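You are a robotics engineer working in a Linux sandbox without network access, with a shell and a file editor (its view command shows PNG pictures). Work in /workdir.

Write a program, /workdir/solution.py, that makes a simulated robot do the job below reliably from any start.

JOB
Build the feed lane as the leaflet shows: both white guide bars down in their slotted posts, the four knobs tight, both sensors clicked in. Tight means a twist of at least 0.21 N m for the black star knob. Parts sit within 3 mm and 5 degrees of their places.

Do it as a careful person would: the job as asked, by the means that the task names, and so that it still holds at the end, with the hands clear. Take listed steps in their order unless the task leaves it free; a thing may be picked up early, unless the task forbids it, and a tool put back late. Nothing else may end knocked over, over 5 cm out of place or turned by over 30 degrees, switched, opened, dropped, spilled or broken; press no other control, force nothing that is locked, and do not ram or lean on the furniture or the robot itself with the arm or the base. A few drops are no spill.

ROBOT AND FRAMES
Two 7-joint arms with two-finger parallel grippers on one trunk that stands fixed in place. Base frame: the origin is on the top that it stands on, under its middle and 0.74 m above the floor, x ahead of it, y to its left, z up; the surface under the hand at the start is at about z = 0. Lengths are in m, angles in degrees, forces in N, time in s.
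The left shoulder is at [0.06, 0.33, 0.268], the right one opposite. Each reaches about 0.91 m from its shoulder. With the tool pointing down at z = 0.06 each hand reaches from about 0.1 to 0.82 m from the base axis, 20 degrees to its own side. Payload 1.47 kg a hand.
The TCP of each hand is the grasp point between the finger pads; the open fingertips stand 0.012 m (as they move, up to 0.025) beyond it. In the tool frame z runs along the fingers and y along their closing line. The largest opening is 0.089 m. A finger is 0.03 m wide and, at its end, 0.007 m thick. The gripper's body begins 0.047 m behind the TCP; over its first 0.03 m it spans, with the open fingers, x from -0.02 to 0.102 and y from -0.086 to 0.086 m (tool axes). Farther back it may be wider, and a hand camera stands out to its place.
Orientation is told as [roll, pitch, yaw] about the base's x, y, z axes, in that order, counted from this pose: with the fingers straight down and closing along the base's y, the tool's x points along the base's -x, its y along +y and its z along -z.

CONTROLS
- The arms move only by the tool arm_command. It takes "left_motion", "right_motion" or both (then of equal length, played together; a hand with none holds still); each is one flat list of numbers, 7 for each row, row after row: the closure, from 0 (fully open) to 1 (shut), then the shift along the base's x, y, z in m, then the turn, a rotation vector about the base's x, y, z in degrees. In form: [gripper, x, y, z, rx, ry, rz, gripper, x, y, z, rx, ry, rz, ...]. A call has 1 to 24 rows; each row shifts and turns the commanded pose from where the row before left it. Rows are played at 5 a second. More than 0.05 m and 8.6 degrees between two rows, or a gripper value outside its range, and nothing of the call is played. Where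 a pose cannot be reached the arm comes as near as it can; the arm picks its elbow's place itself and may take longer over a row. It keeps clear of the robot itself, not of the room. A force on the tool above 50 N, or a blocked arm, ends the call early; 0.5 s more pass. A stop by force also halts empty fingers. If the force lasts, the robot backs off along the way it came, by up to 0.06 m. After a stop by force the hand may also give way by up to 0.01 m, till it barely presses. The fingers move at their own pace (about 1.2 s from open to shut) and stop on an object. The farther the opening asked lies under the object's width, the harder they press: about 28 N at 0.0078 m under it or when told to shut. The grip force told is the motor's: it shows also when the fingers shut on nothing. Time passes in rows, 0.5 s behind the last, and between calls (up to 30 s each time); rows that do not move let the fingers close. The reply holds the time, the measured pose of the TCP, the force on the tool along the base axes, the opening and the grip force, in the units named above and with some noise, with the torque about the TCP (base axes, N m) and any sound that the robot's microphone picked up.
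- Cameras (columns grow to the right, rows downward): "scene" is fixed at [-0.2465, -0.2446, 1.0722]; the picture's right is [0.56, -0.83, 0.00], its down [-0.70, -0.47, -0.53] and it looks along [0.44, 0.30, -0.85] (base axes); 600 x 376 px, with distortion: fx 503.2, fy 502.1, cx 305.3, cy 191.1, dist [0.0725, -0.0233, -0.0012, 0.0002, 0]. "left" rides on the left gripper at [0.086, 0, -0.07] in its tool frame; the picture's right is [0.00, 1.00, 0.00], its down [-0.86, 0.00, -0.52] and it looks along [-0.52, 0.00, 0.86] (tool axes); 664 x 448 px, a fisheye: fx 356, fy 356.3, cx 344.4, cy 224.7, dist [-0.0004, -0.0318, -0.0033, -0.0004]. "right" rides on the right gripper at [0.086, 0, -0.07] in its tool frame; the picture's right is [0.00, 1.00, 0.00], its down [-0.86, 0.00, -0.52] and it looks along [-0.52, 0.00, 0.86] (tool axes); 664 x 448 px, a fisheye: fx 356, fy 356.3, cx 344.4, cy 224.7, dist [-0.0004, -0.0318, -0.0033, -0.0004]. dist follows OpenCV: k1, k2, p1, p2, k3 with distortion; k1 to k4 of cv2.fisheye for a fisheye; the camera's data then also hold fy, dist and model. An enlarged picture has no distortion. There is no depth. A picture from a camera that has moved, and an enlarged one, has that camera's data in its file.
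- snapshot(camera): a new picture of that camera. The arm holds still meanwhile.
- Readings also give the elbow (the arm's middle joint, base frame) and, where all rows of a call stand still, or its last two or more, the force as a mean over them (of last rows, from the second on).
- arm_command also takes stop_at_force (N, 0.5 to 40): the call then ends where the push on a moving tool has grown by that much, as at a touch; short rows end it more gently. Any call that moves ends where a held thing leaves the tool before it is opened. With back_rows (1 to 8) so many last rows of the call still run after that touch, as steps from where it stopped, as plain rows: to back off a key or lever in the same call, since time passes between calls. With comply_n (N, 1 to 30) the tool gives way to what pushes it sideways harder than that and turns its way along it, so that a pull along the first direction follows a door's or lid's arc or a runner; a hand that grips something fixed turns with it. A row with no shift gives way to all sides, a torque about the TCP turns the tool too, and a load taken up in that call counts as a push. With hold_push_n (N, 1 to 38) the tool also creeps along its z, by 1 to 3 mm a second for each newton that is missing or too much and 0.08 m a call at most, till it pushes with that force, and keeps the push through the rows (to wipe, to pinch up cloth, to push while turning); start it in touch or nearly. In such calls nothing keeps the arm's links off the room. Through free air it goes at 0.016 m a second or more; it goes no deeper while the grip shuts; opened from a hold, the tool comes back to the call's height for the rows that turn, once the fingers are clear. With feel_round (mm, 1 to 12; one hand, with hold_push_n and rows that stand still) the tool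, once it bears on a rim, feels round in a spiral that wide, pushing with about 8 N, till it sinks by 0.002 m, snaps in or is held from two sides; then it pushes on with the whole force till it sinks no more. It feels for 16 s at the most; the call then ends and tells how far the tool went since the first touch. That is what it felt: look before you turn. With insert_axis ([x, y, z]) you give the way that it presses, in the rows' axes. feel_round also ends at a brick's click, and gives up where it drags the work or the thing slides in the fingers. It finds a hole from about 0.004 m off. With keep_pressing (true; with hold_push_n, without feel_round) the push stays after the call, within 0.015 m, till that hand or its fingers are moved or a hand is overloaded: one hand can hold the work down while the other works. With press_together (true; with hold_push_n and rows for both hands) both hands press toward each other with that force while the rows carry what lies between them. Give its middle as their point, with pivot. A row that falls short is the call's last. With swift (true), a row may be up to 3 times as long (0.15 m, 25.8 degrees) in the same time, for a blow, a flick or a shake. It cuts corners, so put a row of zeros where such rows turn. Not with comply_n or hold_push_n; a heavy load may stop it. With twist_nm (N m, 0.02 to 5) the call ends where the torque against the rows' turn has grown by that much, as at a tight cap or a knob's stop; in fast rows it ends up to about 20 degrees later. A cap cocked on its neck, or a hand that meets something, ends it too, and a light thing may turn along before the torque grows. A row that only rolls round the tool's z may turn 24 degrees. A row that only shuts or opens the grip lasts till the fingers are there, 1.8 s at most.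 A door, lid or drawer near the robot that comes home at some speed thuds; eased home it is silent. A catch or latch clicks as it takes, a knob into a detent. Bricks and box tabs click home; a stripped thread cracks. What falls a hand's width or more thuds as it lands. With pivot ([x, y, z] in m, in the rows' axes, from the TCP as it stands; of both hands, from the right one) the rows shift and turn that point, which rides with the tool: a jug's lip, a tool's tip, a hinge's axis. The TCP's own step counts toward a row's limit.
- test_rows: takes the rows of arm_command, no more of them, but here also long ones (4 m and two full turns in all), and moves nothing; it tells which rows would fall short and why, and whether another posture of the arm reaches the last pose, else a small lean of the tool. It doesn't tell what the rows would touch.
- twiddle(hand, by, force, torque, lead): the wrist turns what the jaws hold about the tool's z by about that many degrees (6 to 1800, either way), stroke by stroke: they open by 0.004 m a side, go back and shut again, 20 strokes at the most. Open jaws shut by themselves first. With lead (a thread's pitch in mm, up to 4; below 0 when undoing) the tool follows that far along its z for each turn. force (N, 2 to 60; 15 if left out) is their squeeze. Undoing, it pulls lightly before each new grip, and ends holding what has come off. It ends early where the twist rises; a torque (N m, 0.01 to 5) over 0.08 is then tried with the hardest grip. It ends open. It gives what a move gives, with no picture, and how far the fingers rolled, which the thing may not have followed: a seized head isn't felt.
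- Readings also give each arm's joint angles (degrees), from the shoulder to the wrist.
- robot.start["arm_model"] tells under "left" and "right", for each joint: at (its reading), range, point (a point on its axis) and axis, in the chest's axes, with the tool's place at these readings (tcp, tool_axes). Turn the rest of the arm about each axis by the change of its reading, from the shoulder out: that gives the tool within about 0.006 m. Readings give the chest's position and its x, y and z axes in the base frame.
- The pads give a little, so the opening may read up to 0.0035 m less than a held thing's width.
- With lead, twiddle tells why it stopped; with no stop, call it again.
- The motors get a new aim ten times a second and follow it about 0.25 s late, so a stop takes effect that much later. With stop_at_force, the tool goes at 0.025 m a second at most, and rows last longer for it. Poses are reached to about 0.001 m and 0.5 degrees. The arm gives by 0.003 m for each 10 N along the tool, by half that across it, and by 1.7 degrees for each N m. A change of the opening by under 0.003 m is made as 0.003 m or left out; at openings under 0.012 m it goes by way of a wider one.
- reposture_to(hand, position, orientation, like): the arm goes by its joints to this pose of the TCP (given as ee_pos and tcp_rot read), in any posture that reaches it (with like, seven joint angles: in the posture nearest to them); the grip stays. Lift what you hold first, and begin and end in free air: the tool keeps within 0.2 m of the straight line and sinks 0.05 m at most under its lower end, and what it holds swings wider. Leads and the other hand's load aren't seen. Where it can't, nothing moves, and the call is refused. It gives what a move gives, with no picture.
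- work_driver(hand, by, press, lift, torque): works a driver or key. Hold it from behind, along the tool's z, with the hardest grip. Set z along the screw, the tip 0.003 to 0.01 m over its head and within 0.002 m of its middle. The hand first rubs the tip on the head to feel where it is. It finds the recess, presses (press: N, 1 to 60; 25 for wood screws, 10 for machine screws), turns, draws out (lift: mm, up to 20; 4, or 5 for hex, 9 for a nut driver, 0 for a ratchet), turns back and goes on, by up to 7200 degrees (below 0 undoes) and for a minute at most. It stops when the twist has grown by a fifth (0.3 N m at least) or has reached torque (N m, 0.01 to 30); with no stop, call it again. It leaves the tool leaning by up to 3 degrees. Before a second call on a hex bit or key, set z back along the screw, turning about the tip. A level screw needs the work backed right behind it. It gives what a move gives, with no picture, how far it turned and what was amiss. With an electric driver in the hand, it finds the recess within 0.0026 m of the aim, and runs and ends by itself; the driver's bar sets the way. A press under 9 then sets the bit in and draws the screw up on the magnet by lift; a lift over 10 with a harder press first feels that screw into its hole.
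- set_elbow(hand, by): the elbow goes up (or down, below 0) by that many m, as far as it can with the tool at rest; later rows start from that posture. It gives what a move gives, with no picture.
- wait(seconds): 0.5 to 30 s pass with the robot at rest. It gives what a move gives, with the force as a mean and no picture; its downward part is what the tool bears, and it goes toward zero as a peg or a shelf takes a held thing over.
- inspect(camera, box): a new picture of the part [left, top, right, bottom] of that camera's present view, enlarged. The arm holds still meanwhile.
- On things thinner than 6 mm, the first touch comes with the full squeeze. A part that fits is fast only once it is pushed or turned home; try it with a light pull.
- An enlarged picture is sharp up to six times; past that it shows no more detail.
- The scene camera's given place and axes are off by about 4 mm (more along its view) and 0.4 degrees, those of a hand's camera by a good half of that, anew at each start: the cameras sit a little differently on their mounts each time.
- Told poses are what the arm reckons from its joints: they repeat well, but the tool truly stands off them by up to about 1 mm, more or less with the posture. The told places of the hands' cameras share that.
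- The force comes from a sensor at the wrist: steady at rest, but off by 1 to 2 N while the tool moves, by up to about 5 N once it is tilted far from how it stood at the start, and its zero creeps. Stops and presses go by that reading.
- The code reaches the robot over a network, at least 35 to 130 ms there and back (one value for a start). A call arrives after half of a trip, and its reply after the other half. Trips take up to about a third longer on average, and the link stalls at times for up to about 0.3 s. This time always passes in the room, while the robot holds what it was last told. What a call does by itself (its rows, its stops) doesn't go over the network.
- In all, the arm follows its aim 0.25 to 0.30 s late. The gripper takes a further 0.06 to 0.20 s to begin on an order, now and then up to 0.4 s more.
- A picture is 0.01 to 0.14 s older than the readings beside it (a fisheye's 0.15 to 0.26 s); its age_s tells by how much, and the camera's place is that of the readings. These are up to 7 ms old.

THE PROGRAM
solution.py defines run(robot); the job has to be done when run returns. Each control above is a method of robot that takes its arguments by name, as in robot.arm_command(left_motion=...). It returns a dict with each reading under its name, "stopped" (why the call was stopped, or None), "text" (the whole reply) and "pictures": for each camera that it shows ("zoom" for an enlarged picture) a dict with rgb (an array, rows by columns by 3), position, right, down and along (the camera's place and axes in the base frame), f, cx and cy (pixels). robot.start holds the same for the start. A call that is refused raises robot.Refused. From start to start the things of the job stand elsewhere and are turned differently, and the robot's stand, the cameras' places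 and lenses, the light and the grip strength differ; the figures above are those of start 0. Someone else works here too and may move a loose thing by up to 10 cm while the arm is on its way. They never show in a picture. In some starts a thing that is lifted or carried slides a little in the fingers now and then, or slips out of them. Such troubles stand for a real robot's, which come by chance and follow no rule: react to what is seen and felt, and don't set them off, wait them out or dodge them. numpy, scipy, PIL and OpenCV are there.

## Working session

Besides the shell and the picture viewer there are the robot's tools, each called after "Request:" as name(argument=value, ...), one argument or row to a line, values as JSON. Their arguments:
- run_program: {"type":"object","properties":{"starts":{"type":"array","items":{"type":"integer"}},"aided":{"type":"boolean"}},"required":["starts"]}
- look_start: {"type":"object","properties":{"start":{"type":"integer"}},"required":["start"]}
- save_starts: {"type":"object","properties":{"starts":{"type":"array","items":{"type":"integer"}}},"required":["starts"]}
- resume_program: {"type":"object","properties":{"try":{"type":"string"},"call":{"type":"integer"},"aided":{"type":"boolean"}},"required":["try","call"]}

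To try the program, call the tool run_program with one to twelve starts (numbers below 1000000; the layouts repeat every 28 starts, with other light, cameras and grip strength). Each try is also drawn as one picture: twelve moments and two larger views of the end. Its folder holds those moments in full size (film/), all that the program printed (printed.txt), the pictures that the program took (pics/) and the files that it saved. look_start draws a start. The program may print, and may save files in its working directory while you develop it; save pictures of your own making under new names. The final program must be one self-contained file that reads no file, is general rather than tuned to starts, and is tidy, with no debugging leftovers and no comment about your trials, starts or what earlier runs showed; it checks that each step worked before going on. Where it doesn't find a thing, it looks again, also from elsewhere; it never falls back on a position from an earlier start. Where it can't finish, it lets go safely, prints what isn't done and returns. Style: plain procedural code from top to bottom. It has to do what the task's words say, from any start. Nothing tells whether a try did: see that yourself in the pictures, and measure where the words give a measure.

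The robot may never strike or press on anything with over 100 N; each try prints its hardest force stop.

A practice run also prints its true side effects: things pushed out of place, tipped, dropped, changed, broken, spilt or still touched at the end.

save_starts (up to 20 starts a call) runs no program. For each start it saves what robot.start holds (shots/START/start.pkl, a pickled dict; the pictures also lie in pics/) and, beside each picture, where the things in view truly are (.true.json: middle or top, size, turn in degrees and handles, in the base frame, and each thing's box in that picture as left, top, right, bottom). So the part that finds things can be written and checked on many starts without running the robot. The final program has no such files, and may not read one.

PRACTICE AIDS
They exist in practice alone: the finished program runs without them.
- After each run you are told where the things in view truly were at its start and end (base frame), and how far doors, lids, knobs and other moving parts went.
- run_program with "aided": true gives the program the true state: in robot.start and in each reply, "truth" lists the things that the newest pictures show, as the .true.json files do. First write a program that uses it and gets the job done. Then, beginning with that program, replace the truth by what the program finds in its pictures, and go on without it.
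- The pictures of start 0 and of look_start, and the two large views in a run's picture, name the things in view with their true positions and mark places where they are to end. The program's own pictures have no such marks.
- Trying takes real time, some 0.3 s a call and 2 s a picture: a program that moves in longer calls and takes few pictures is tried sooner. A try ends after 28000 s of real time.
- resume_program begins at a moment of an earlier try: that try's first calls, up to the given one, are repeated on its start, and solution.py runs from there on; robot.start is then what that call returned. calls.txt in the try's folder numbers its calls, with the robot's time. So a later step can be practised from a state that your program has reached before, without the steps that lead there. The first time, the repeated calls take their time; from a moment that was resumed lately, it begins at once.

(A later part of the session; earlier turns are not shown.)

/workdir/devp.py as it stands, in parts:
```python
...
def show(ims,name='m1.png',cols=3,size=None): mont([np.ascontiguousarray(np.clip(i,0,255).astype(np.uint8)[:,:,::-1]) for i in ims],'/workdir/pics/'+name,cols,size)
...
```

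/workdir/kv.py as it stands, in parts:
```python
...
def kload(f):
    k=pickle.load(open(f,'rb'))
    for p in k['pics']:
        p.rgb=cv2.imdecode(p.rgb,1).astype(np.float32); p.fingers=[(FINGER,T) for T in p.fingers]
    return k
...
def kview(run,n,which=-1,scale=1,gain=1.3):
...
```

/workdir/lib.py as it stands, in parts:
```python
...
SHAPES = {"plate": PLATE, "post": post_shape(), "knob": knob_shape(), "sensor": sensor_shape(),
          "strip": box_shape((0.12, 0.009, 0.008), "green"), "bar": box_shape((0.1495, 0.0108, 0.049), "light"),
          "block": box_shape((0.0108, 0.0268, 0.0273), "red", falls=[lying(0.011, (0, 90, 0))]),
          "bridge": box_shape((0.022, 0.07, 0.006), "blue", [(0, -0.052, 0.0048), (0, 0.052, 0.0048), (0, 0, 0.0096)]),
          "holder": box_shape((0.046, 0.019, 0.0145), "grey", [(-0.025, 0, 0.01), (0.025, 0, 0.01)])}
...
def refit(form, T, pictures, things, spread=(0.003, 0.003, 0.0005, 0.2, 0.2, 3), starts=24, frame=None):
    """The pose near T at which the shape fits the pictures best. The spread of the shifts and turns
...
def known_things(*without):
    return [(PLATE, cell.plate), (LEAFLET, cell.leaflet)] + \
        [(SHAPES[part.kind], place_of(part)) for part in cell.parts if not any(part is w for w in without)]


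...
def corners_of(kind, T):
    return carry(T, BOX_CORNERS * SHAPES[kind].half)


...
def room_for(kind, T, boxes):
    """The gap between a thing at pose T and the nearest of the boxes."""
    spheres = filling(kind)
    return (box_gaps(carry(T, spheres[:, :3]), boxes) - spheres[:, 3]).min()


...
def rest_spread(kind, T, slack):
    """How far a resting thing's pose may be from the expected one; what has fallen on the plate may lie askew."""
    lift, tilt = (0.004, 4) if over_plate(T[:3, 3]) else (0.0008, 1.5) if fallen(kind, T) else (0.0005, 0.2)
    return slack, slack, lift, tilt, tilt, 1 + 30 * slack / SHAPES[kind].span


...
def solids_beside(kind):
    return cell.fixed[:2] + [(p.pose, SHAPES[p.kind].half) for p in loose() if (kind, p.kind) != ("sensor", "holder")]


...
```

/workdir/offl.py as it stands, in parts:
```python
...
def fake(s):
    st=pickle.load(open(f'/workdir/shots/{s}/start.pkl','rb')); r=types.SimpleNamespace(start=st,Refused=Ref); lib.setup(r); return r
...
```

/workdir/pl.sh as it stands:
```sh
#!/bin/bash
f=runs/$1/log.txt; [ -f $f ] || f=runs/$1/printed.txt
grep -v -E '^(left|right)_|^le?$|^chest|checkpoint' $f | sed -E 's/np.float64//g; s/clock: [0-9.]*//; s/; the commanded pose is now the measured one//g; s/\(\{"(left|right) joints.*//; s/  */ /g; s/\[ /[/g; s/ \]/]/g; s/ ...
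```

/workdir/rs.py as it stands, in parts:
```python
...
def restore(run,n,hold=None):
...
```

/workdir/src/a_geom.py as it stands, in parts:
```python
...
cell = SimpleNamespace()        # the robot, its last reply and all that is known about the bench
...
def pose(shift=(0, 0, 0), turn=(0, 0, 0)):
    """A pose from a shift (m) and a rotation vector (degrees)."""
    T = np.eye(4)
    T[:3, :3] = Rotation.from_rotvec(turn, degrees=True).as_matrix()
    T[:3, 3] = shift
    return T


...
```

```bash
cd /workdir; for s in 101 102 103 114 116 120 122; do echo "== $s"; W=125 ./pl.sh 032_start$s | grep -E 'Trouble|Stopped|INJ|GIVEN|plan |relay|push |ahead|Not fitted|sure |SHORT' | grep -v injected | head -32; done
```

```text
== 101
[73 109s] sure sensor [.399 -.168 .013] [.97 .245 -.001] .574
[77 111s] sure sensor [.388 -.1 .013] [-.179 -.984 -.001] .546
[82 117s] sure post [.335 -.498 .052] [-.002 -.001 1.] .639
[82 117s] plan strip left [.402 .054 .008] 1 .008 .0
[114 154s] plan strip left [.472 .09 .008] 0 .004 .0
[129 176s] Trouble: stopped (left hand): the held thing left the tool.
[154 206s] sure strip [.346 .041 .023] [-.043 .007 .999] .869
[154 206s] plan strip right [.346 .041 .023] 0 .194 .0
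[174 238s] INJECT strip [.282 .049 .198] [-.004 -0 .198]
[196 264s] sure strip [.281 .053 .023] [-.039 .004 .999] .878
[196 264s] relay block right [.398 .241 .027] [.385 -.326 .027] 1.0 .001 .084
[228 319s] relay knob right [.157 .178 .012] [.295 -.386 .012] 1.0 .002 4.07
[259 381s] relay bar left [.351 .312 .049] [.475 .064 .049] 1.0 .011 .098
[282 420s] Trouble: something lies where the bar was to be put.
[286 424s] SHORT [34.5 6.6 -2.1 116.3 .7 56.9 -57.9] [.8 0 -95.8] [.3 .6 .] {'stopped in row 7 (left hand)': 'the held thing 
[286 424s] Trouble: stopped in row 7 (left hand): the held thing left the tool.
[310 454s] relay bar right [.351 -.212 .049] [.475 -.356 .049] 1.0 .01 .0
[338 502s] Trouble: no strip can be reached.
[578 812s] GIVEN UP strip: no further strip is to be seen
[578 812s] plan block right [.385 -.326 .027] 0 .0 .0
[611 851s] ahead sensor [.388 -.1 .013]
[611 851s] push sensor right [.388 -.1 .013] [.034 .127 .] [-.33 .089 -.94] 20.0 .0
[627 886s] sure sensor [.382 -.117 .013] [-.062 -.998 .001] .444
[627 886s] ahead sensor [.382 -.117 .013]
[627 886s] relay bar left [.475 -.356 .049] [.43 .304 .049] 1.0 45.0 3.55
[664 960s] ahead sensor [.382 -.117 .013]
[664 960s] relay knob left [.269 -.277 .012] [.13 .154 .012] 1.0 15.0 1.364
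[692 1020s] ahead sensor [.382 -.117 .013]
[692 1020s] relay bridge right [.587 -.261 .006] [.4 -.386 .006] 1.0 .005 .321
[721 1074s] ahead sensor [.382 -.117 .013]
[721 1074s] plan post right [.335 -.498 .052] 1 .014 .0
[737 1108s] INJECT post [.332 -.11 .243] [.046 -.159 .243]
== 102
[78 112s] sure sensor [.201 -.635 .013] [-.267 -.964 -.002] .466
[82 115s] sure sensor [.401 -.559 .013] [.825 .566 -.001] .58
[82 115s] plan strip right [.418 -.259 .008] 1 .003 1.096
[100 141s] INJECT strip [.327 -.251 .198] [.042 -.001 .198]
[143 180s] plan strip left [.125 -.145 .008] 1 .027 .038
[168 219s] SHORT [63.9 33.6 1.6 99.9 .1 43.5 155.2] [1 -2.39 7.74] [-.3 1.1 9.3] 
[169 220s] Trouble: the arm fell short of its aim.
[189 246s] plan strip left [.355 .275 .008] 1 .0 .0
[215 297s] SHORT [67.5 50.5 1.5 68.7 -2 62.8 -19.9] [.07 1.58 -7.33] [-.1 .3 -.8] 
[216 299s] Trouble: the arm fell short of its aim.
[236 324s] plan strip right [.355 .275 .008] 1 .0 .967
[276 404s] SHORT [52.3 -36.8 -58.5 169.9 -44.2 40.8 126.] [2.19 .05 6.79] [-3.6 -.7 16.9] 
[277 406s] Trouble: the arm fell short of its aim.
[297 433s] plan strip right [.145 -.565 .008] 1 .0 1.131
[333 501s] SHORT [53.8 -38.9 -60.2 169.5 -46.8 43 128.] [2.11 -.1 6.77] [-3.3 1.7 17.1] 
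[334 503s] Trouble: the arm fell short of its aim.
[359 533s] plan strip right [.145 -.565 .008] 1 .0 .782
[395 590s] SHORT [82.7 -34.2 -65.5 164 -49.5 43.6 -28.] [2.26 .39 6.06] [-2.4 -2 16.7] 
[396 592s] Trouble: the arm fell short of its aim.
[416 618s] plan strip right [.145 -.73 .008] 1 .0 .643
[436 643s] SHORT [78.4 -32.2 -61.7 164.7 -45.2 41.5 -32.2] [2.09 .98 6.45] [-2.6 -1.5 17.3] 
[437 644s] Trouble: the arm fell short of its aim.
[457 669s] plan strip right [.145 -.73 .008] 1 .0 1.88
[494 742s] SHORT [6.3 -24.2 1.2 172.7 7.3 31 91.1] [3 .63 6.27] [-2 .4 14.1] 
[495 744s] Trouble: the arm fell short of its aim.
[515 769s] plan strip right [.13 -.61 .008] 1 .0 1.88
[543 816s] SHORT [10.8 -24.2 -4.8 172.6 3 31.1 94.] [2.91 .06 5.69] [-3 1.9 15.2] 
[544 818s] Trouble: the arm fell short of its aim.
[564 844s] plan strip right [.13 -.61 .008] 1 .0 1.096
[584 869s] SHORT [29 -17.6 -2.5 166.9 -3.7 31.3 -60.] [2.17 1.28 7.04] [-2 -2.5 17.1] 
[585 870s] Trouble: the arm fell short of its aim.
[604 893s] plan strip left [.46 -.25 .008] 1 15.0 .198
== 103
[73 107s] sure sensor [.445 .065 .013] [.982 .188 -.001] .548
[78 111s] sure sensor [.406 -.335 .013] [-.966 .257 -.002] .596
[78 111s] plan strip left [.44 .221 .008] 0 .006 .213
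[110 147s] push strip left [.384 .176 .008] [.003 -.032 .] [-.64 -.062 -.766] 40.0 1.306
[138 181s] sure strip [.385 .147 .007] [-.002 0 1.] .749
[138 181s] push strip left [.385 .147 .007] [.004 .104 .] [0 -0 -1.] .0 1.399
[163 224s] sure strip [.388 .247 .008] [-0 0 1.] .743
[163 224s] relay bar left [.298 .388 .049] [.145 .06 .049] 1.0 .017 2.35
[191 272s] relay strip left [.388 .247 .008] [.445 .24 .008] 1.0 .0 .8
[220 309s] plan strip left [.445 .24 .008] 1 .0 .0
[237 332s] INJECT strip [.307 .151 .198] [.022 .001 .198]
[259 350s] sure strip [.328 .148 .023] [.003 .007 1.] .779
[259 350s] plan strip right [.328 .148 .023] 1 .392 .0
[294 399s] plan block left [.5 .54 .027] 0 .006 .0
[315 432s] INJECT block [.298 .028 .217] [.013 -.122 .217]
[340 456s] sure block [.298 -.049 .027] [.159 .987 -.017] .699
[340 456s] relay block right [.298 -.049 .027] [.25 -.21 .011] -.0 .0 1.096
[383 511s] sure block [.579 -.255 .011] [.166 .986 .027] .635
[383 511s] relay block right [.579 -.255 .011] [.25 -.21 .027] 1.0 41.87 2.7
[429 571s] sure block [.298 -.391 .027] [-.004 .001 1.] .671
[429 571s] plan block right [.298 -.391 .027] 0 .076 1.85
[464 612s] plan post right [.352 -.258 .052] 1 .041 .0
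[481 645s] INJECT post [.335 -.023 .242] [.051 -.173 .242]
[536 702s] sure post [.291 -.075 .024] [.996 .087 .004] .564
[536 702s] plan post right [.578 -.131 .052] 1 .033 .406
[571 768s] plan post left [.247 .452 .052] 2 .012 2.43
[617 852s] plan post left [.374 .58 .053] 3 14.98 .947
[654 917s] relay bar right [.317 -.104 .049] [.58 -.195 .049] 1.0 .008 .0
[658 934s] Trouble: the bar is not where it was seen.
[675 954s] relay bridge right [.418 -.176 .006] [.505 -.165 .006] 1.0 .006 .0
[679 967s] Trouble: the bridge is not where it was seen.
[696 989s] relay bar right [.145 .06 .049] [.58 -.24 .049] 1.0 .0 .369
== 114
[89 134s] sure strip [.402 -.138 .008] [-.004 0 1.] .748
[95 143s] sure sensor [.358 -.635 .013] [-.079 .997 -.002] .505
[99 147s] sure sensor [.276 -.416 .013] [-.995 .096 -.001] .412
[99 147s] plan strip left [.349 -.146 .008] 1 .002 .067
[117 174s] INJECT strip [.32 -.168 .198] [.085 .032 .198]
[140 203s] sure strip [.379 -.159 .008] [1 .027 .013] .756
[140 203s] relay strip right [.379 -.159 .008] [.355 -.155 .014] .799 .0 .925
[191 285s] sure strip [.287 .309 .007] [-.001 .001 1.] .732
[191 285s] plan strip right [.402 -.138 .008] 1 .002 1.56
[224 335s] plan strip left [.287 .309 .007] 0 .06 2.68
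[259 382s] plan block right [.146 .117 .027] 0 .02 7.65
[312 459s] Trouble: the block is not on its seat.
[329 473s] sure block [.236 -.365 .039] [-.007 .011 1.] .8
[329 473s] plan block right [.236 -.365 .039] 0 44.38 .764
[345 497s] INJECT block [.252 -.378 .217] [.016 -.178 .217]
[367 517s] sure block [.27 -.403 .033] [.288 .938 -.193] .765
[367 517s] relay bar right [.31 -.457 .049] [.265 .25 .049] 1.0 .02 1.497
[397 568s] relay block right [.27 -.403 .033] [.385 -.125 .027] 1.0 44.34 .472
[409 586s] Trouble: the fingers did not close on the block as expected.
[431 606s] sure block [.27 -.403 .032] [.284 .936 -.207] .668
[431 606s] relay block right [.27 -.403 .032] [.385 -.125 .027] 1.0 44.25 .563
[443 623s] Trouble: the fingers did not close on the block as expected.
[468 651s] sure block [.27 -.404 .032] [.286 .934 -.212] .694
[468 651s] relay block right [.27 -.404 .032] [.385 -.125 .027] 1.0 43.92 .44
[479 670s] Trouble: the fingers did not close on the block as expected.
[501 691s] sure block [.271 -.403 .032] [.285 .939 -.194] .649
[501 691s] relay block right [.271 -.403 .032] [.385 -.125 .027] 1.0 41.4 .728
[513 709s] Trouble: the fingers did not close on the block as expected.
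[537 735s] sure block [.269 -.404 .032] [.286 .94 -.188] .704
[537 735s] relay bridge right [.371 -.552 .006] [.385 -.125 .006] 1.0 .003 3.26
[566 784s] relay post right [.131 -.528 .052] [.16 .145 .052] 1.0 .037 4.24
[595 837s] relay knob right [.217 -.573 .012] [.235 .085 .012] 1.0 .005 1.479
== 116
[77 112s] sure sensor [.565 -.688 .013] [.895 -.446 -.001] .498
[81 116s] sure sensor [.561 -.544 .013] [.686 -.728 -.001] .559
[81 116s] plan strip left [.408 -.188 .008] 0 .005 .22
[99 142s] INJECT strip [.266 -.253 .196] [-.019 -.003 .196]
[149 200s] plan strip right [.451 -.18 .008] 0 .006 2.22
[353 459s] sure strip [.222 -.252 .024] [.98 -.183 .079] .768
[353 459s] relay strip left [.222 -.252 .024] [.25 .095 .014] .799 .0 .332
[403 524s] sure strip [.325 .147 .007] [-.008 .002 1.] .631
[403 524s] plan strip right [.325 .147 .007] 1 .48 1.098
[445 594s] plan block left [.535 .151 .027] 0 30.0 .423
[465 623s] INJECT block [.309 -.378 .217] [.023 -.128 .217]
[489 644s] sure block [.285 -.405 .032] [-.91 .414 .003] .78
[489 644s] relay bar right [.253 -.48 .049] [.445 -.175 .049] 1.0 15.02 3.22
[518 697s] relay bar right [.445 -.175 .049] [.22 .125 .049] 1.0 .0 3.22
[545 745s] relay bridge right [.373 -.614 .006] [.445 -.145 .006] 1.0 .004 .894
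[574 792s] Trouble: no block can be reached.
[827 1133s] GIVEN UP block: no further block is to be seen
[827 1133s] plan post right [.244 -.623 .052] 0 14.99 1.53
[842 1156s] INJECT post [.236 -.447 .242] [-.049 -.197 .242]
[939 1278s] plan post right [.082 -.558 .052] 0 14.98 .77
[986 1393s] plan post right [.509 .215 .052] 1 15.01 2.27
[1048 1596s] Trouble: the post does not go in.
[1067 1616s] plan post right [.445 -.28 .052] 1 .0 .06
[1121 1784s] Trouble: the post does not go in.
[1164 1824s] plan post right [.445 -.28 .052] 1 .0 .061
[1225 2048s] Trouble: the post does not go in.
[1282 2107s] plan post right [.235 .005 .052] 1 .0 .06
[1348 2366s] Trouble: the post does not go in.
[1368 2389s] plan post right [.235 .005 .052] 1 .0 .059
[1429 2609s] Trouble: the post does not go in.
[1448 2630s] plan post right [.445 -.28 .052] 1 15.0 .031
[1512 2881s] Trouble: the post does not go in.
== 120
[78 113s] sure strip [.459 -.205 .008] [-.004 -0 1.] .652
[82 116s] sure strip [.397 -.176 .008] [-0 .001 1.] .617
[86 120s] sure sensor [.293 -.519 .013] [.966 -.258 -.001] .523
[91 126s] sure post [.644 -.526 .052] [-0 .001 1.] .714
[95 129s] sure sensor [.416 -.72 .013] [.998 -.061 -.001] .428
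[95 129s] plan strip right [.459 -.205 .008] 1 .0 .284
[129 185s] plan strip left [.397 -.176 .008] 0 .031 .0
[148 213s] INJECT strip [.335 -.186 .198] [.05 .014 .198]
[169 232s] sure strip [.309 -.177 .035] [.036 .015 .999] .654
[169 232s] plan strip right [.309 -.177 .035] 0 .199 1.319
[201 278s] Trouble: the strip does not sit right.
[203 282s] plan strip right [.266 -.202 .022] 0 1.448 2.48
[207 285s] Trouble: there is no room round the strip.
[209 288s] plan strip left [.265 -.203 .019] 0 2.42 .0
[215 298s] Trouble: there is no room round the strip.
[217 301s] relay strip left [.265 -.202 .018] [.445 -.11 .008] 1.0 .0 2.65
[245 339s] plan strip right [.445 -.11 .008] 0 .0 2.66
[260 360s] SHORT [18.4 -6 6.4 129.7 1.1 56.3 114.] [-.6 .1 -27.6] [-.2 .3 -.8] {'heard': 'thud', 'topped in row 9 (right hand
[260 360s] Trouble: stopped in row 9 (right hand): the held thing left the tool.
[280 376s] sure strip [.448 -.111 .009] [-.088 .006 .996] .677
[280 376s] plan strip right [.448 -.111 .009] 0 14.61 1.41
[314 429s] plan block left [.535 .244 .027] 0 30.02 1.059
[333 463s] Trouble: stopped (left hand): the held thing left the tool.
[363 494s] sure block [.394 -.42 .046] [.998 .049 .047] .48
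[363 494s] relay block right [.394 -.42 .046] [.445 -.125 .011] -.0 .0 .092
[388 532s] Trouble: the block cannot be brought to its place.
[390 536s] Trouble: the block cannot be brought to its place.
[392 539s] Trouble: the block cannot be brought to its place.
[394 543s] Trouble: the block cannot be brought to its place.
[396 546s] Trouble: the block cannot be brought to its place.
[398 549s] Trouble: the block cannot be brought to its place.
[398 549s] Stopped: the hands could not be made free.
== 122
[80 112s] sure post [.234 .405 .052] [.011 .004 1.] .61
[85 117s] sure sensor [.077 -.184 .013] [.863 .505 .001] .388
[90 122s] sure sensor [.227 -.376 .013] [-.616 -.788 -.001] .505
[90 122s] plan strip left [.481 .04 .008] 1 .004 .0
[108 147s] INJECT strip [.324 .05 .198] [.039 -0 .198]
[139 182s] sure strip [.338 .048 .023] [.986 -.141 -.09] .793
[139 182s] plan strip left [.4 .12 .008] 0 .02 .346
[170 223s] relay strip right [.338 .048 .023] [.445 .065 .014] .799 .0 .0
[217 289s] sure strip [.433 -.452 .005] [.017 .021 1.] .653
[217 289s] plan strip right [.433 -.452 .005] 1 .172 .0
[250 335s] plan block left [.608 .403 .027] 0 .024 .0
[271 365s] INJECT block [.287 -.11 .217] [.003 -.16 .217]
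[296 397s] sure block [.332 -.182 .026] [.016 .025 1.] .607
[296 397s] relay block right [.332 -.182 .026] [.445 -.04 .027] 1.0 .0 .753
[324 438s] plan block right [.445 -.04 .027] 0 .0 .0
[356 472s] Trouble: the block is not on its seat.
[373 487s] sure block [.284 -.116 .038] [.016 .042 .999] .74
[373 487s] plan block right [.284 -.116 .038] 0 .95 .058
[405 529s] plan post right [.322 -.46 .053] 1 .017 .071
[422 563s] INJECT post [.344 -.115 .243] [.059 -.165 .243]
[483 634s] sure post [.532 -.252 .018] [.131 .991 .002] .828
[519 681s] plan post left [.16 -.097 .053] 0 14.99 .0
[556 743s] plan post left [.234 .405 .052] 2 .171 3.6
[589 794s] plan post left [.378 .529 .052] 3 .001 2.27
[623 840s] relay post right [.532 -.252 .018] [.445 -.04 .052] 1.0 45.0 .115
[633 857s] Trouble: the fingers met something on the way to the post.
[653 878s] sure post [.533 -.251 .018] [-.129 -.992 .013] .643
[653 878s] relay post right [.533 -.251 .018] [.445 -.04 .052] 1.0 45.0 .926
[661 896s] Trouble: the fingers met something on the way to the post.
[681 917s] sure post [.532 -.252 .018] [.131 .991 .009] .812
[705 951s] relay post right [.532 -.252 .018] [.445 -.04 .052] 1.0 45.0 .105
[714 969s] Trouble: the fingers met something on the way to the post.
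```

```bash
cd /workdir; W=150 ./pl.sh 032_start102 | awk -F'[][ ]' '$2>=100 && $2<=170'; echo; W=170 ./pl.sh 032_start120 | awk -F'[][ ]' '$2>=333 && $2<=392'; echo; W=170 ./pl.sh 032_start101 | awk -F'[][ ]' '$2>=259 && $2<=290'; echo; W=170 ./pl.sh 032_start114 | awk -F'[][ ]' '$2>=397 && $2<=410';  W=170 ./pl.sh 032_start122 | awk -F'[][ ]' '$2>=623 && $2<=634'
```

```text
[100 141s] INJECT strip [.327 -.251 .198] [.042 -.001 .198]
[102 144s] Trouble: injected drop.
[116 157s] new strip [.301 -.237 .022] .818 .818
[128 164s] askew strip 5 3
[131 172s] new strip [.301 -.238 .023] .734 .807
[143 180s] askew strip 5 3
[143 180s] plan strip left [.125 -.145 .008] 1 .027 .038
[151 196s] locate strip [-1.238 -.643 -.789] [-.001 0 .043] .78 [.813 .779] [.359 .13 .788]
[153 198s] locate strip [1.59 .45 -1.28] [.275 .12 .051] .706 [.407 .774] [.128 .054 .361]
[157 206s] grip 17.9 [.063 -.269 -1.181] [-.26 .13 .6]
[158 206s] locate strip [-.853 -.079 1.213] [-.057 -.027 -.065] .689 [.44 .74] [.121 .093 .446]
[167 217s] in hand [.377 -.125 -.785] [.04 2.6 .06] [.551 .611] [.366 .649 .734]
[167 217s] base [-.508 -.029 .3] [.005 .013 .186] .564 [.099 .081 .125]
[168 219s] SHORT [63.9 33.6 1.6 99.9 .1 43.5 155.2] [1 -2.39 7.74] [-.3 1.1 9.3] 
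[169 220s] Trouble: the arm fell short of its aim.

[333 461s] <reposture_to stopped: stopped (left hand): the held thing left the tool>
[333 461s] <heard thud >
[333 463s] Trouble: stopped (left hand): the held thing left the tool.
[345 480s] new block [.396 -.416 .011] .564 .479
[363 494s] askew block 2 3 [.394 -.42 .046] [-.945 -.324 .047] .48
[363 494s] sure block [.394 -.42 .046] [.998 .049 .047] .48
[363 494s] relay block right [.394 -.42 .046] [.445 -.125 .011] -.0 .0 .092
[368 507s] locate block [-.822 -.386 .105] [.046 .166 1.194] .545 [.873 .341] [.394 .389 .913]
[370 509s] locate block [1.458 .092 .373] [-3.93 -.2 -.06] .532 [.818 .22] [.158 .181 .38]
[374 516s] grip 54.3 [-.285 .38 .097] [.76 .54 .6]
[375 516s] locate block [-.531 -.517 .109] [-.07 -1.047 .743] .491 [.621 .299] [.334 .219 .423]
[382 525s] in hand [1.048 -.27 -.433] [-.291 -.719 .415] [.364 .317] [.428 .315 .28]
[385 527s] in hand [3 -.38 -4.67] [.04 -18.02 -.02] [.313 .43] [.553 .273 .454]
[385 527s] turned in the fingers
[388 532s] Trouble: the block cannot be brought to its place.
[390 536s] Trouble: the block cannot be brought to its place.
[392 539s] Trouble: the block cannot be brought to its place.

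[259 381s] relay bar left [.351 .312 .049] [.475 .064 .049] 1.0 .011 .098
[265 396s] locate bar [-2.39 .36 -.62] [-.006 .127 -.04] .817 [.7 .889] [.301 .191 .601]
[267 398s] locate bar [-.011 .009 .554] [-.006 .155 -.021] .859 [.986 .916] [.1 .17 .294]
[271 405s] grip 22.0 [-.173 .602 -.063] [.78 1.37 .85]
[278 414s] in hand [-0 -.2 4.96] [-.008 -.386 .038] [.729 .742] [1 .825 .832]
[281 417s] in hand [-0 -.043 -.021] [-.001 .067 .05] [.776 .775] [1 .861 .864]
[282 420s] Trouble: something lies where the bar was to be put.
[286 422s] <arm_command stopped: stopped in row 7 (left hand): the held thing left the tool>
[286 424s] SHORT [34.5 6.6 -2.1 116.3 .7 56.9 -57.9] [.8 0 -95.8] [.3 .6 .] {'stopped in row 7 (left hand)': 'the held thing left the tool'}
[286 424s] Trouble: stopped in row 7 (left hand): the held thing left the tool.

[397 568s] relay block right [.27 -.403 .033] [.385 -.125 .027] 1.0 44.34 .472
[403 576s] locate block [-.096 1.298 -.023] [-.312 -.826 -.216] .703 [.597 .786] [.185 .83 .675]
[405 578s] locate block [.273 -.933 -.283] [-.348 1.036 .448] .648 [.546 .705] [.056 .233 .076]
[409 586s] grip 57.1 [-.521 -.061 -.193] [.74 -.91 1.02]
[409 586s] Trouble: the fingers did not close on the block as expected.
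[623 840s] base [-.78 -.761 .933] [.097 .214 .164] .591 [.045 .137 .292]
[623 840s] base [-.687 -.003 -.667] [.169 .11 .132] .588 [.111 .141 .246]
[623 840s] seat post [.301 -.181 -.33] [-.023 .075 .198] .37 [.074 .094 .18]
[623 840s] relay post right [.532 -.252 .018] [.445 -.04 .052] 1.0 45.0 .115
[629 851s] locate post [1.327 .155 .438] [.171 -.257 .195] .869 [.817 .935] [.429 .213 .772]
[631 854s] locate post [-.86 -.17 -2.73] [.387 -1.08 -.264] .704 [.68 .721] [.14 .034 .13]
[633 857s] Trouble: the fingers met something on the way to the post.
```

```bash
cd /workdir; ls runs/032_start102 | grep -E 'k_01[0-4]' | tr '\n' ' '; OMP_NUM_THREADS=1 python3 - <<'E'
from kv import *
fake(0)
ims=[]
fs=[f for f in sorted(glob.glob('runs/032_start102/k_01[0-4]*')) if 'survey' in f or 'sure' in f][:4]
for f in fs:
    k=kload(f); ims.append(np.clip(k['pics'][-1].rgb*1.2,0,255).astype(np.uint8))
for run,n in (('032_start114',406),('032_start122',630),('032_start120',370),('032_start101',280)):
    f=[f for f in sorted(glob.glob(f'runs/{run}/k_*')) if int(f.split('k_')[1][:4])<=n][-1]; print(f)
    ims.append(kview(run,int(f.split('k_')[1][:4]),0))
show(ims,'m1.png',4,450)
E
```

```text
k_0107_survey.pkl k_0110_survey.pkl k_0113_survey.pkl k_0116_survey.pkl k_0120_sure.pkl k_0124_sure.pkl k_0128_sure.pkl k_0131_survey.pkl k_0135_sure.pkl k_0139_sure.pkl k_0143_sure.pkl runs/032_start114/k_0405_locate.pkl
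runs/032_start122/k_0629_locate.pkl
runs/032_start120/k_0370_locate.pkl
runs/032_start101/k_0278_grip.pkl
```

View /workdir/pics/m1.png

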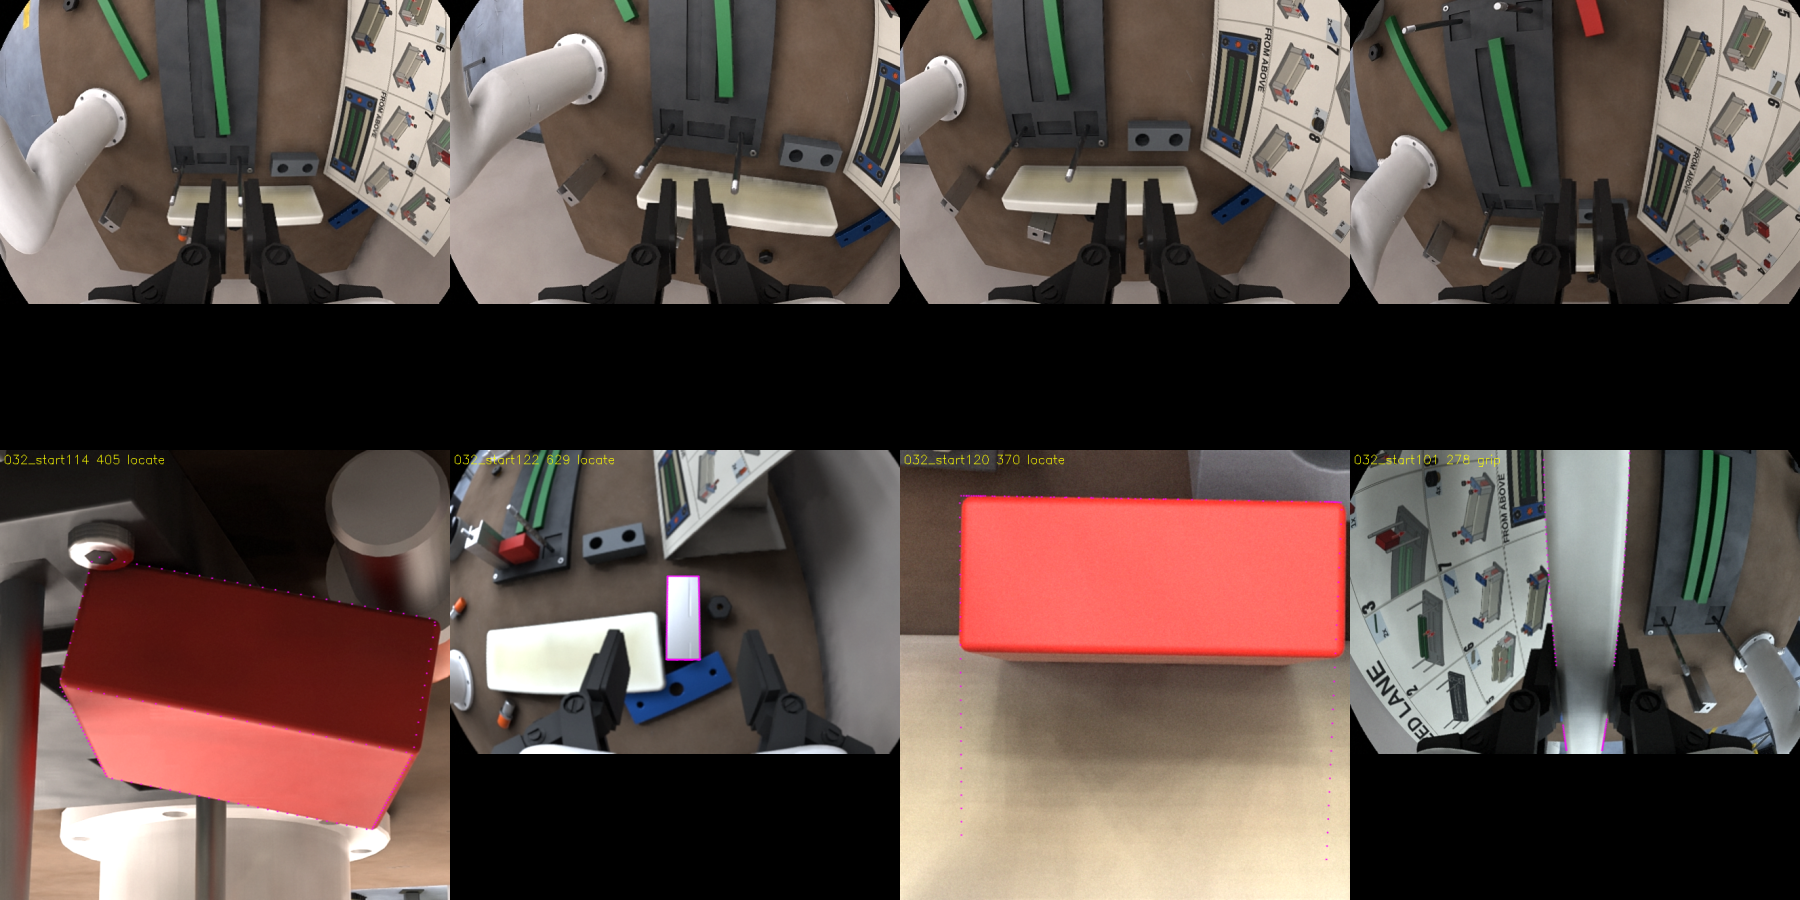

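```bash
cd /workdir; cat > t93.py <<'E'
from rs import *
C=restore('032_start102',104)
ks=[kload(f'runs/032_start102/k_{n:04d}_sure.pkl') for n in (120,124,128)]
cell.parts=[SimpleNamespace(kind=p['kind'],pose=p['pose'],seat=p['seat'],fast=False,sure=True) for p in ks[0]['parts']]
print([(p.kind,np.round(p.pose[:3,3],3)) for p in cell.parts if p.kind=='strip'], cell.lost)
pics=[k['pics'][0] for k in ks]; T=ks[0]['T']; kind='strip'; form=SHAPES[kind]; things=known_things()
print(T)
fit=refit(form,T,pics,things,rest_spread(kind,T,0.003))
print(fit.pose[:3,3],fit.pose[2,:3],fit.support,fit.doubt,room_for(kind,fit.pose,solids_beside(kind)),corners_of(kind,fit.pose)[:,2].min())
for b in solids_beside(kind): print(np.round(b[0][:3,3],3),np.round(room_for(kind,fit.pose,[b]),4))
E
OMP_NUM_THREADS=1 python3 t93.py; sed -n 1,70p src/a_geom.py | grep -A12 'def box_gaps'; grep -A14 'def box_gaps' src/b_arm.py
```

```text
[('strip', array([ 0.125, -0.145,  0.008]))] {'strip': array([[ 0.003, -1.   ,  0.002,  0.327],
       [ 1.   ,  0.003, -0.002, -0.251],
       [ 0.002,  0.002,  1.   ,  0.198],
       [ 0.   ,  0.   ,  0.   ,  1.   ]])}
[[-0.086 -0.996 -0.022  0.301]
 [ 0.996 -0.086  0.012 -0.237]
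 [-0.014 -0.021  1.     0.022]
 [ 0.     0.     0.     1.   ]]
[ 0.302 -0.237  0.023] [ 0.004 -0.03   1.   ] 0.742214991883819 [0.    0.001 0.001 0.893 3.275 0.131] -0.0010785451680394575 0.014649261298378395
[ 0.651 -0.25   0.103] 0.1939
[ 0.285 -0.25   0.008] -0.0011
[0.452 0.066 0.006] 0.1888
[ 0.414 -0.093  0.027] 0.1059
[ 0.444 -0.431  0.014] 0.0989
[0.42  0.14  0.052] 0.2623
[0.341 0.095 0.012] 0.1994
[ 0.354 -0.003  0.049] 0.1009
[0.215 0.107 0.052] 0.2111
[ 0.125 -0.145  0.008] 0.1118
[ 0.033 -0.088  0.012] 0.2358
[ 0.348 -0.506  0.049] 0.1383
[ 0.25  -0.565  0.052] 0.1991
[ 0.066 -0.523  0.052] 0.2749
[ 0.432 -0.694  0.012] 0.3377
[ 0.327 -0.602  0.012] 0.2294
[ 0.632 -0.58   0.006] 0.36
[ 0.201 -0.635  0.013] 0.2707
[ 0.401 -0.559  0.013] 0.2039
def box_gaps(points, boxes):
    """Signed distance from each point to the nearest of the boxes, each a (pose, half sizes)."""
    gaps = np.full(points.shape[:-1], 1.0)
    for T, half in boxes:
        near = np.abs(points[..., 2] - T[2, 3]) < np.abs(T[2, :3]) @ half + 0.12
        if near.any():
            d = np.abs((points[near] - T[:3, 3]) @ T[:3, :3]) - half
            gaps[near] = np.minimum(gaps[near], norm(np.maximum(d, 0), axis=-1) + np.minimum(d.max(axis=-1), 0))
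    return gaps


def room_gaps(points, boxes):
    """Distance to the walls, the bench top and the boxes."""
    return np.minimum.reduce([cell.wall_x - points[..., 0], points[..., 1] - cell.wall_y, points[..., 2],
                              box_gaps(points, boxes)])
```

```bash
cd /workdir; cat ed.py; cat src/a_geom.py src/b_arm.py; cat src/[a-z]_*.py | grep -v '  # dbg$' | awk 'length>130{n++} length>120{m++} END{print n,m}'; cat src/[a-z]_*.py | grep -v '  # dbg$' | awk 'length>130'
```

```text
import re
def sub(path, old, new):
    path='/workdir/src/'+path+'.py'; s=open(path).read(); assert s.count(old)==1, (path, old[:60], s.count(old)); open(path,'w').write(s.replace(old,new))
def swap(path, name, new):
    path='/workdir/src/'+path+'.py'; s=open(path).read(); m=re.search(r'^def '+name+r'\([^\n]*\n(?:(?:[ \t][^\n]*)?\n)*', s, re.M); assert m,(path,name)
    tail='\n\n' if m.end()<len(s) else ''
    open(path,'w').write(s[:m.start()]+(new.strip('\n')+'\n'+tail if new else '')+s[m.end():])
"""Builds the feed lane: finds the plate and the parts with the hand cameras, then fits
strips, stop block, posts, guide bars, bridges, knobs and sensors in the leaflet's order."""
from contextlib import suppress
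from itertools import islice, product
from types import SimpleNamespace

import cv2
import numpy as np
from scipy.optimize import least_squares
from scipy.spatial.transform import Rotation

HANDS = ("left", "right")
cell = SimpleNamespace()        # the robot, its last reply and all that is known about the bench
inv, norm = np.linalg.inv, np.linalg.norm


# ------------------------------------------------------------------ poses (4 x 4 matrices)

def pose(shift=(0, 0, 0), turn=(0, 0, 0)):
    """A pose from a shift (m) and a rotation vector (degrees)."""
    T = np.eye(4)
    T[:3, :3] = Rotation.from_rotvec(turn, degrees=True).as_matrix()
    T[:3, 3] = shift
    return T


def flat(x=0.0, y=0.0, z=0.0, yaw=0.0):
    return pose((x, y, z), (0, 0, yaw))


def yaw_of(T):
    return np.degrees(np.arctan2(T[1, 0], T[0, 0]))


def carry(T, points):
    return np.asarray(points) @ T[:3, :3].T + T[:3, 3]


def turn_between(A, B):
    """The rotation vector (base axes, degrees) that turns A into B."""
    return Rotation.from_matrix(B[:3, :3] @ A[:3, :3].T).as_rotvec(degrees=True)


def apart(A, B):
    return norm(B[:3, 3] - A[:3, 3]), norm(turn_between(A, B))


def nudged(T, shift=(0, 0, 0), turn=(0, 0, 0)):
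    """T shifted along, and turned on the spot about, the base axes."""
    N = pose(turn=turn) @ T
    N[:3, 3] = T[:3, 3] + shift
    return N


def raised(T, height):
    return nudged(T, (0, 0, height))


def between(A, B, step, angle):
    """Poses on the straight way from A (left out) to B."""
    shift, turn = B[:3, 3] - A[:3, 3], turn_between(A, B)
    n = int(max(1, np.ceil(norm(shift) / step), np.ceil(norm(turn) / angle)))
    return [nudged(A, shift * k / n, turn * k / n) for k in range(1, n + 1)]


def unit(v):
    return v / np.maximum(norm(v, axis=-1, keepdims=True), 1e-12)


DOWN = pose(turn=(0, 180, 0))   # the tool at orientation [0, 0, 0]


# ------------------------------------------------------------------ the robot's shape

# Capsules (link, end, end, radius) with all joints at zero; x, inward, z from the shoulder.
ARM_CAPSULES = [
    (0, (0.019, 0, -0.215), (0.017, 0, -0.188), 0.0553),
    (0, (0, 0, -0.265), (0, 0, -0.11), 0.0584),
    (0, (0, 0, -0.11), (0, 0, 0), 0.05),
    (2, (0, 0.03, 0), (0, 0.076, 0), 0.048),
    (2, (0, 0.076, 0), (0, 0.076, 0.105), 0.048),
    (2, (0, 0.076, 0.105), (0, 0, 0.11), 0.047),
    (2, (0, 0, 0.11), (0, 0, 0.19), 0.046),
    (3, (0, 0, 0.19), (0.025, 0.028, 0.27), 0.045),
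    (3, (0.0525, 0.028, 0.293), (0.0525, -0.03, 0.293), 0.044),
    (4, (0.0525, -0.075, 0.293), (-0.025, -0.072, 0.375), 0.042),
    (4, (-0.025, -0.072, 0.375), (-0.025, 0, 0.38), 0.042),
    (4, (-0.025, 0, 0.38), (-0.025, 0, 0.48), 0.041),
    (5, (-0.025, 0, 0.48), (-0.025, -0.06, 0.56), 0.034),
    (5, (-0.025, -0.06, 0.59), (-0.025, -0.055, 0.6355), 0.036),
    (6, (-0.025, 0, 0.6355), (-0.101, 0, 0.66), 0.041),
    (6, (-0.101, 0, 0.645), (-0.101, 0, 0.725), 0.040)]
# The camera mast between the arms, in the base frame.
MAST_CAPSULES = [((0, 0, 0), (0, 0, 0.02), 0.054), ((0, 0, 0.05), (0, 0, 0.08), 0.036),
                 *(((0.02, y, 0.102), (0.064, y, 0.102), 0.012) for y in (-0.017, 0, 0.017)),
                 ((-0.085, 0, 0.105), (0, 0, 0.102), 0.033), ((0, 0, 0.12), (-0.16, 0, 0.73), 0.022),
                 ((-0.16, 0, 0.73), (-0.16, 0, 0.85), 0.022), ((-0.13, -0.04, 0.84), (-0.13, 0.04, 0.84), 0.055)]
# The gripper's housing and camera as spheres (x, y, z, radius) in the tool frame.
HOUSING = np.array([(0, 0, -0.128, 0.041), (0, 0.016, -0.097, 0.035), (0, -0.016, -0.097, 0.035),
                    *((x, y, -0.063, 0.016) for x in (-0.005, 0.013) for y in (-0.035, -0.012, 0.012, 0.035)),
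                    (-0.038, 0, -0.105, 0.025), (0.06, 0, -0.105, 0.013), (0.089, 0, -0.077, 0.021)])
FULL_GAP = 0.0888
PAIRS_APART = {0: 4, 2: 5, 3: 6, 4: 7}      # link: the first later link that can meet it


def beads(a, b, radius):
    points = np.linspace(a, b, int(np.ceil(norm(np.subtract(a, b)) / (0.8 * radius))) + 1)
    return np.c_[points, np.full(len(points), radius)]


def tip_reach(gap):
    """How far the fingertips stand beyond the TCP; the fingers swing on 55 mm links."""
    return np.sqrt(0.055 ** 2 - (gap / 2 - 0.009) ** 2) - 0.0302


def finger_spheres(gap):
    tip = tip_reach(gap)
    rows = [(x, r, back, r) for back, r, xs in ((0.0035, 0.0035, (-0.012, -0.004, 0.004, 0.012)),
                                                (0.011, 0.0066, (-0.009, 0, 0.009)),
                                                (0.019, 0.007, (-0.009, 0, 0.009)),
                                                (0.031, 0.0095, (-0.007, 0.007)),
                                                (0.045, 0.013, (-0.004, 0.004))) for x in xs]
    rows = [(x, gap / 2 + out, tip - back, r) for x, out, back, r in rows + [(0, 0.025, 0.0615, 0.01)]]
    swing = np.arcsin((gap / 2 - 0.009) / 0.055) + 0.35         # of the outer link, whose elbow stands out
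    rows += [(0, 0.037 + length * np.sin(swing), length * np.cos(swing) - 0.091, 0.01) for length in (0.03, 0.0465)]
    return np.array([(x, side * y, z, r) for x, y, z, r in rows for side in (-1, 1)])


def build_arm(hand):
    """Joint axes, tool and body spheres of one arm, with all joints turned back to zero."""
    told = cell.robot.start["arm_model"][hand]
    chest = np.array(cell.robot.start["chest position"])
    T, points, axes = np.eye(4), [], []
    for point, axis, angle in zip(told["point"] + chest, unit(np.array(told["axis"])), told["at"]):
        points.append(carry(T, point))
        axes.append(T[:3, :3] @ axis)
        T = T @ pose(point, -angle * axis) @ pose(-point)
    tool = pose(told["tcp"] + chest)
    tool[:3, :3] = Rotation.from_matrix(np.array(told["tool_axes"]).T).as_matrix()
    mirror = np.array([1, -np.sign(points[0][1]), 1])
    groups = [(link, beads(points[0] + mirror * a, points[0] + mirror * b, r)) for link, a, b, r in ARM_CAPSULES]
    return SimpleNamespace(points=np.array(points), axes=np.array(axes), tool=T @ tool,
                           limits=np.array(told["range"], float), spheres=np.vstack([s for _, s in groups]),
                           links=np.concatenate([[link] * len(s) for link, s in groups]))


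def link_poses(hand, Q):
    """How each link has moved from its zero place, for postures Q (n x 7, degrees)."""
    arm, a = cell.arms[hand], np.radians(Q)[..., None, None]
    K = np.cross(np.eye(3), arm.axes[:, None])
    steps = np.tile(np.eye(4), (len(Q), 8, 1, 1))
    R = np.eye(3) + np.sin(a) * K + (1 - np.cos(a)) * (K @ K)
    steps[:, 1:, :3, :3] = R
    steps[:, 1:, :3, 3] = arm.points - (R @ arm.points[..., None])[..., 0]
    for k in range(2, 8):
        steps[:, k] = steps[:, k - 1] @ steps[:, k]
    return steps


def tool_poses(hand, Q):
    return link_poses(hand, np.atleast_2d(Q))[:, 7] @ cell.arms[hand].tool


def step_toward(hand, Q, T, damping):
    """One least-norm step of postures Q toward tool pose T, and the error before it."""
    arm, links = cell.arms[hand], link_poses(hand, Q)
    tool = links[:, 7] @ arm.tool
    axes = (links[:, :7, :3, :3] @ arm.axes[..., None])[..., 0]
    points = (links[:, :7, :3, :3] @ arm.points[..., None])[..., 0] + links[:, :7, :3, 3]
    J = np.concatenate([np.cross(axes, tool[:, None, :3, 3] - points), 0.3 * axes], axis=2)
    error = np.c_[T[:3, 3] - tool[:, :3, 3],
                  0.3 * Rotation.from_matrix(T[:3, :3] @ tool[:, :3, :3].transpose(0, 2, 1)).as_rotvec()]
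    pull = np.linalg.solve(J.transpose(0, 2, 1) @ J + damping ** 2 * np.eye(6), error[..., None])
    step = np.degrees((J @ pull)[..., 0])
    return step / np.maximum(1, np.abs(step).max(axis=1, keepdims=True) / 25), norm(error, axis=1)


def postures_for(hand, T, count):
    """Postures that reach tool pose T: from the present one and from scattered ones."""
    arm = cell.arms[hand]
    low, high = arm.limits[:, 0] + 5, arm.limits[:, 1] - 5
    reach = T[:3, 3] - arm.points[0]
    facing = np.degrees(np.arctan2(reach[1], reach[0])) * arm.axes[0, 2]
    Q = np.array([facing, -10, 0, 115, 0, 70, 0]) + cell.rng.normal(size=(count, 7)) * (35, 30, 35, 25, 25, 25, 90)
    Q[count // 2:] = cell.rng.uniform((-175, -100, -175, 60, -175, -60, -175), (175, 60, 175, 175, 175, 120, 175),
                                      (count - count // 2, 7))
    Q[0] = joints(hand)
    for damping in [0.05] * 16 + [0.01] * 14:
        step, error = step_toward(hand, Q, T, damping)
        Q += step
        Q[:, ::2] = (Q[:, ::2] + 180) % 360 - 180
        Q[:, 1::2] = np.clip(Q[:, 1::2], low[1::2], high[1::2])
    return Q[(error < 5e-4) & (Q >= low).all(axis=1) & (Q <= high).all(axis=1) & (Q[:, 3] > 30)]


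def follow(hand, Q, poses):
    """The postures that the arm takes along straight moves through the poses (steps x n x 7),
    and for which of the starting postures Q that goes smoothly."""
    limits = cell.arms[hand].limits
    way, smooth = [Q], np.ones(len(Q), bool)
    for A, B in zip(poses, poses[1:]):
        for T in between(A, B, 0.012, 6):
            before = Q
            for _ in range(2):
                step, error = step_toward(hand, Q, T, 0.004)
                Q = Q + step
            smooth &= (error < 0.002) & (np.abs(Q - before).max(axis=1) < 14) & (Q[:, 3] > 29)
            smooth &= ((Q > limits[:, 0] + 3) & (Q < limits[:, 1] - 3)).all(axis=1)
            way.append(Q)
    return np.array(way), smooth


def hand_spheres(gap, load=None):
    """The gripper, and what it holds, as spheres in the tool frame."""
    return np.vstack([HOUSING, finger_spheres(gap)] + ([] if load is None else [load]))


def body_spheres(hand, Q, gripper):
    """Middles (n x spheres x 3), radii and link numbers of the whole arm in postures Q."""
    arm, links = cell.arms[hand], link_poses(hand, Q)
    local = np.vstack([arm.spheres[:, :3], carry(arm.tool, gripper[:, :3])])
    owner = np.r_[arm.links, np.full(len(gripper), 7)]
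    middles = np.empty((len(Q), len(local), 3))
    for k in np.unique(owner):
        middles[:, owner == k] = local[owner == k] @ links[:, k, :3, :3].transpose(0, 2, 1) + links[:, k, None, :3, 3]
    return middles, np.r_[arm.spheres[:, 3], gripper[:, 3]], owner


def present_spheres(hand, loaded=True):
    gripper = present_gripper(hand) if loaded else hand_spheres(finger_gap(hand))
    middles, radii, owner = body_spheres(hand, joints(hand)[None], gripper)
    return np.c_[middles[0], radii], owner


def sphere_gap(A, ra, B, rb):
    squared = (A ** 2).sum(-1)[..., :, None] + (B ** 2).sum(-1)[..., None, :] - 2 * A @ np.swapaxes(B, -1, -2)
    return (np.sqrt(np.maximum(squared, 0)) - ra[:, None] - rb).min(axis=(-1, -2))


def box_gaps(points, boxes):
    """Signed distance from each point to the nearest of the boxes, each a (pose, half sizes)."""
    gaps = np.full(points.shape[:-1], 1.0)
    for T, half in boxes:
        near = np.abs(points[..., 2] - T[2, 3]) < np.abs(T[2, :3]) @ half + 0.12
        if near.any():
            d = np.abs((points[near] - T[:3, 3]) @ T[:3, :3]) - half
            gaps[near] = np.minimum(gaps[near], norm(np.maximum(d, 0), axis=-1) + np.minimum(d.max(axis=-1), 0))
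    return gaps


def room_gaps(points, boxes):
    """Distance to the walls, the bench top and the boxes."""
    return np.minimum.reduce([cell.wall_x - points[..., 0], points[..., 1] - cell.wall_y, points[..., 2],
                              box_gaps(points, boxes)])


def clearances(hand, Q, gripper, boxes, others):
    """Room to spare in postures Q: of the links and of the hand to the surroundings, and of both
    to the robot itself. `others` are the spheres of the mast and the other arm."""
    middles, radii, owner = body_spheres(hand, Q, gripper)
    free = room_gaps(middles, boxes) - radii
    moving = owner > 0
    own = [sphere_gap(middles[:, moving], radii[moving], others[:, :3], others[:, 3])]
    for link, later in PAIRS_APART.items():
        own.append(sphere_gap(middles[:, owner == link], radii[owner == link],
                              middles[:, owner >= later], radii[owner >= later]))
    return free[:, moving & (owner < 7)].min(axis=1), free[:, owner == 7].min(axis=1), np.min(own, axis=0)
4 41
    moves = filter(None, (pick_move(part, grasp, T, skew) for grasp, skew in product(grasps, skews) if not skew or grasp.width < 0.03))
    ways = (np.arange(0.015, 0.15, 0.01), lengthwise) if part.kind == "strip" else (np.arange(0.03, 0.15, 0.023), range(0, 360, 15))
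    for (side, level, cost), flip, lean, tilt in product(manners, (0, 180), (0, 20, -20, 40, -40), (0, 20, -20, 40, -40, 55, -55)):
    crowd = sorted(((room_for(p.kind, p.pose, boxes), p) for p in loose() if p.kind in ORDER and p.kind != kind), key=lambda c: c[0])
```

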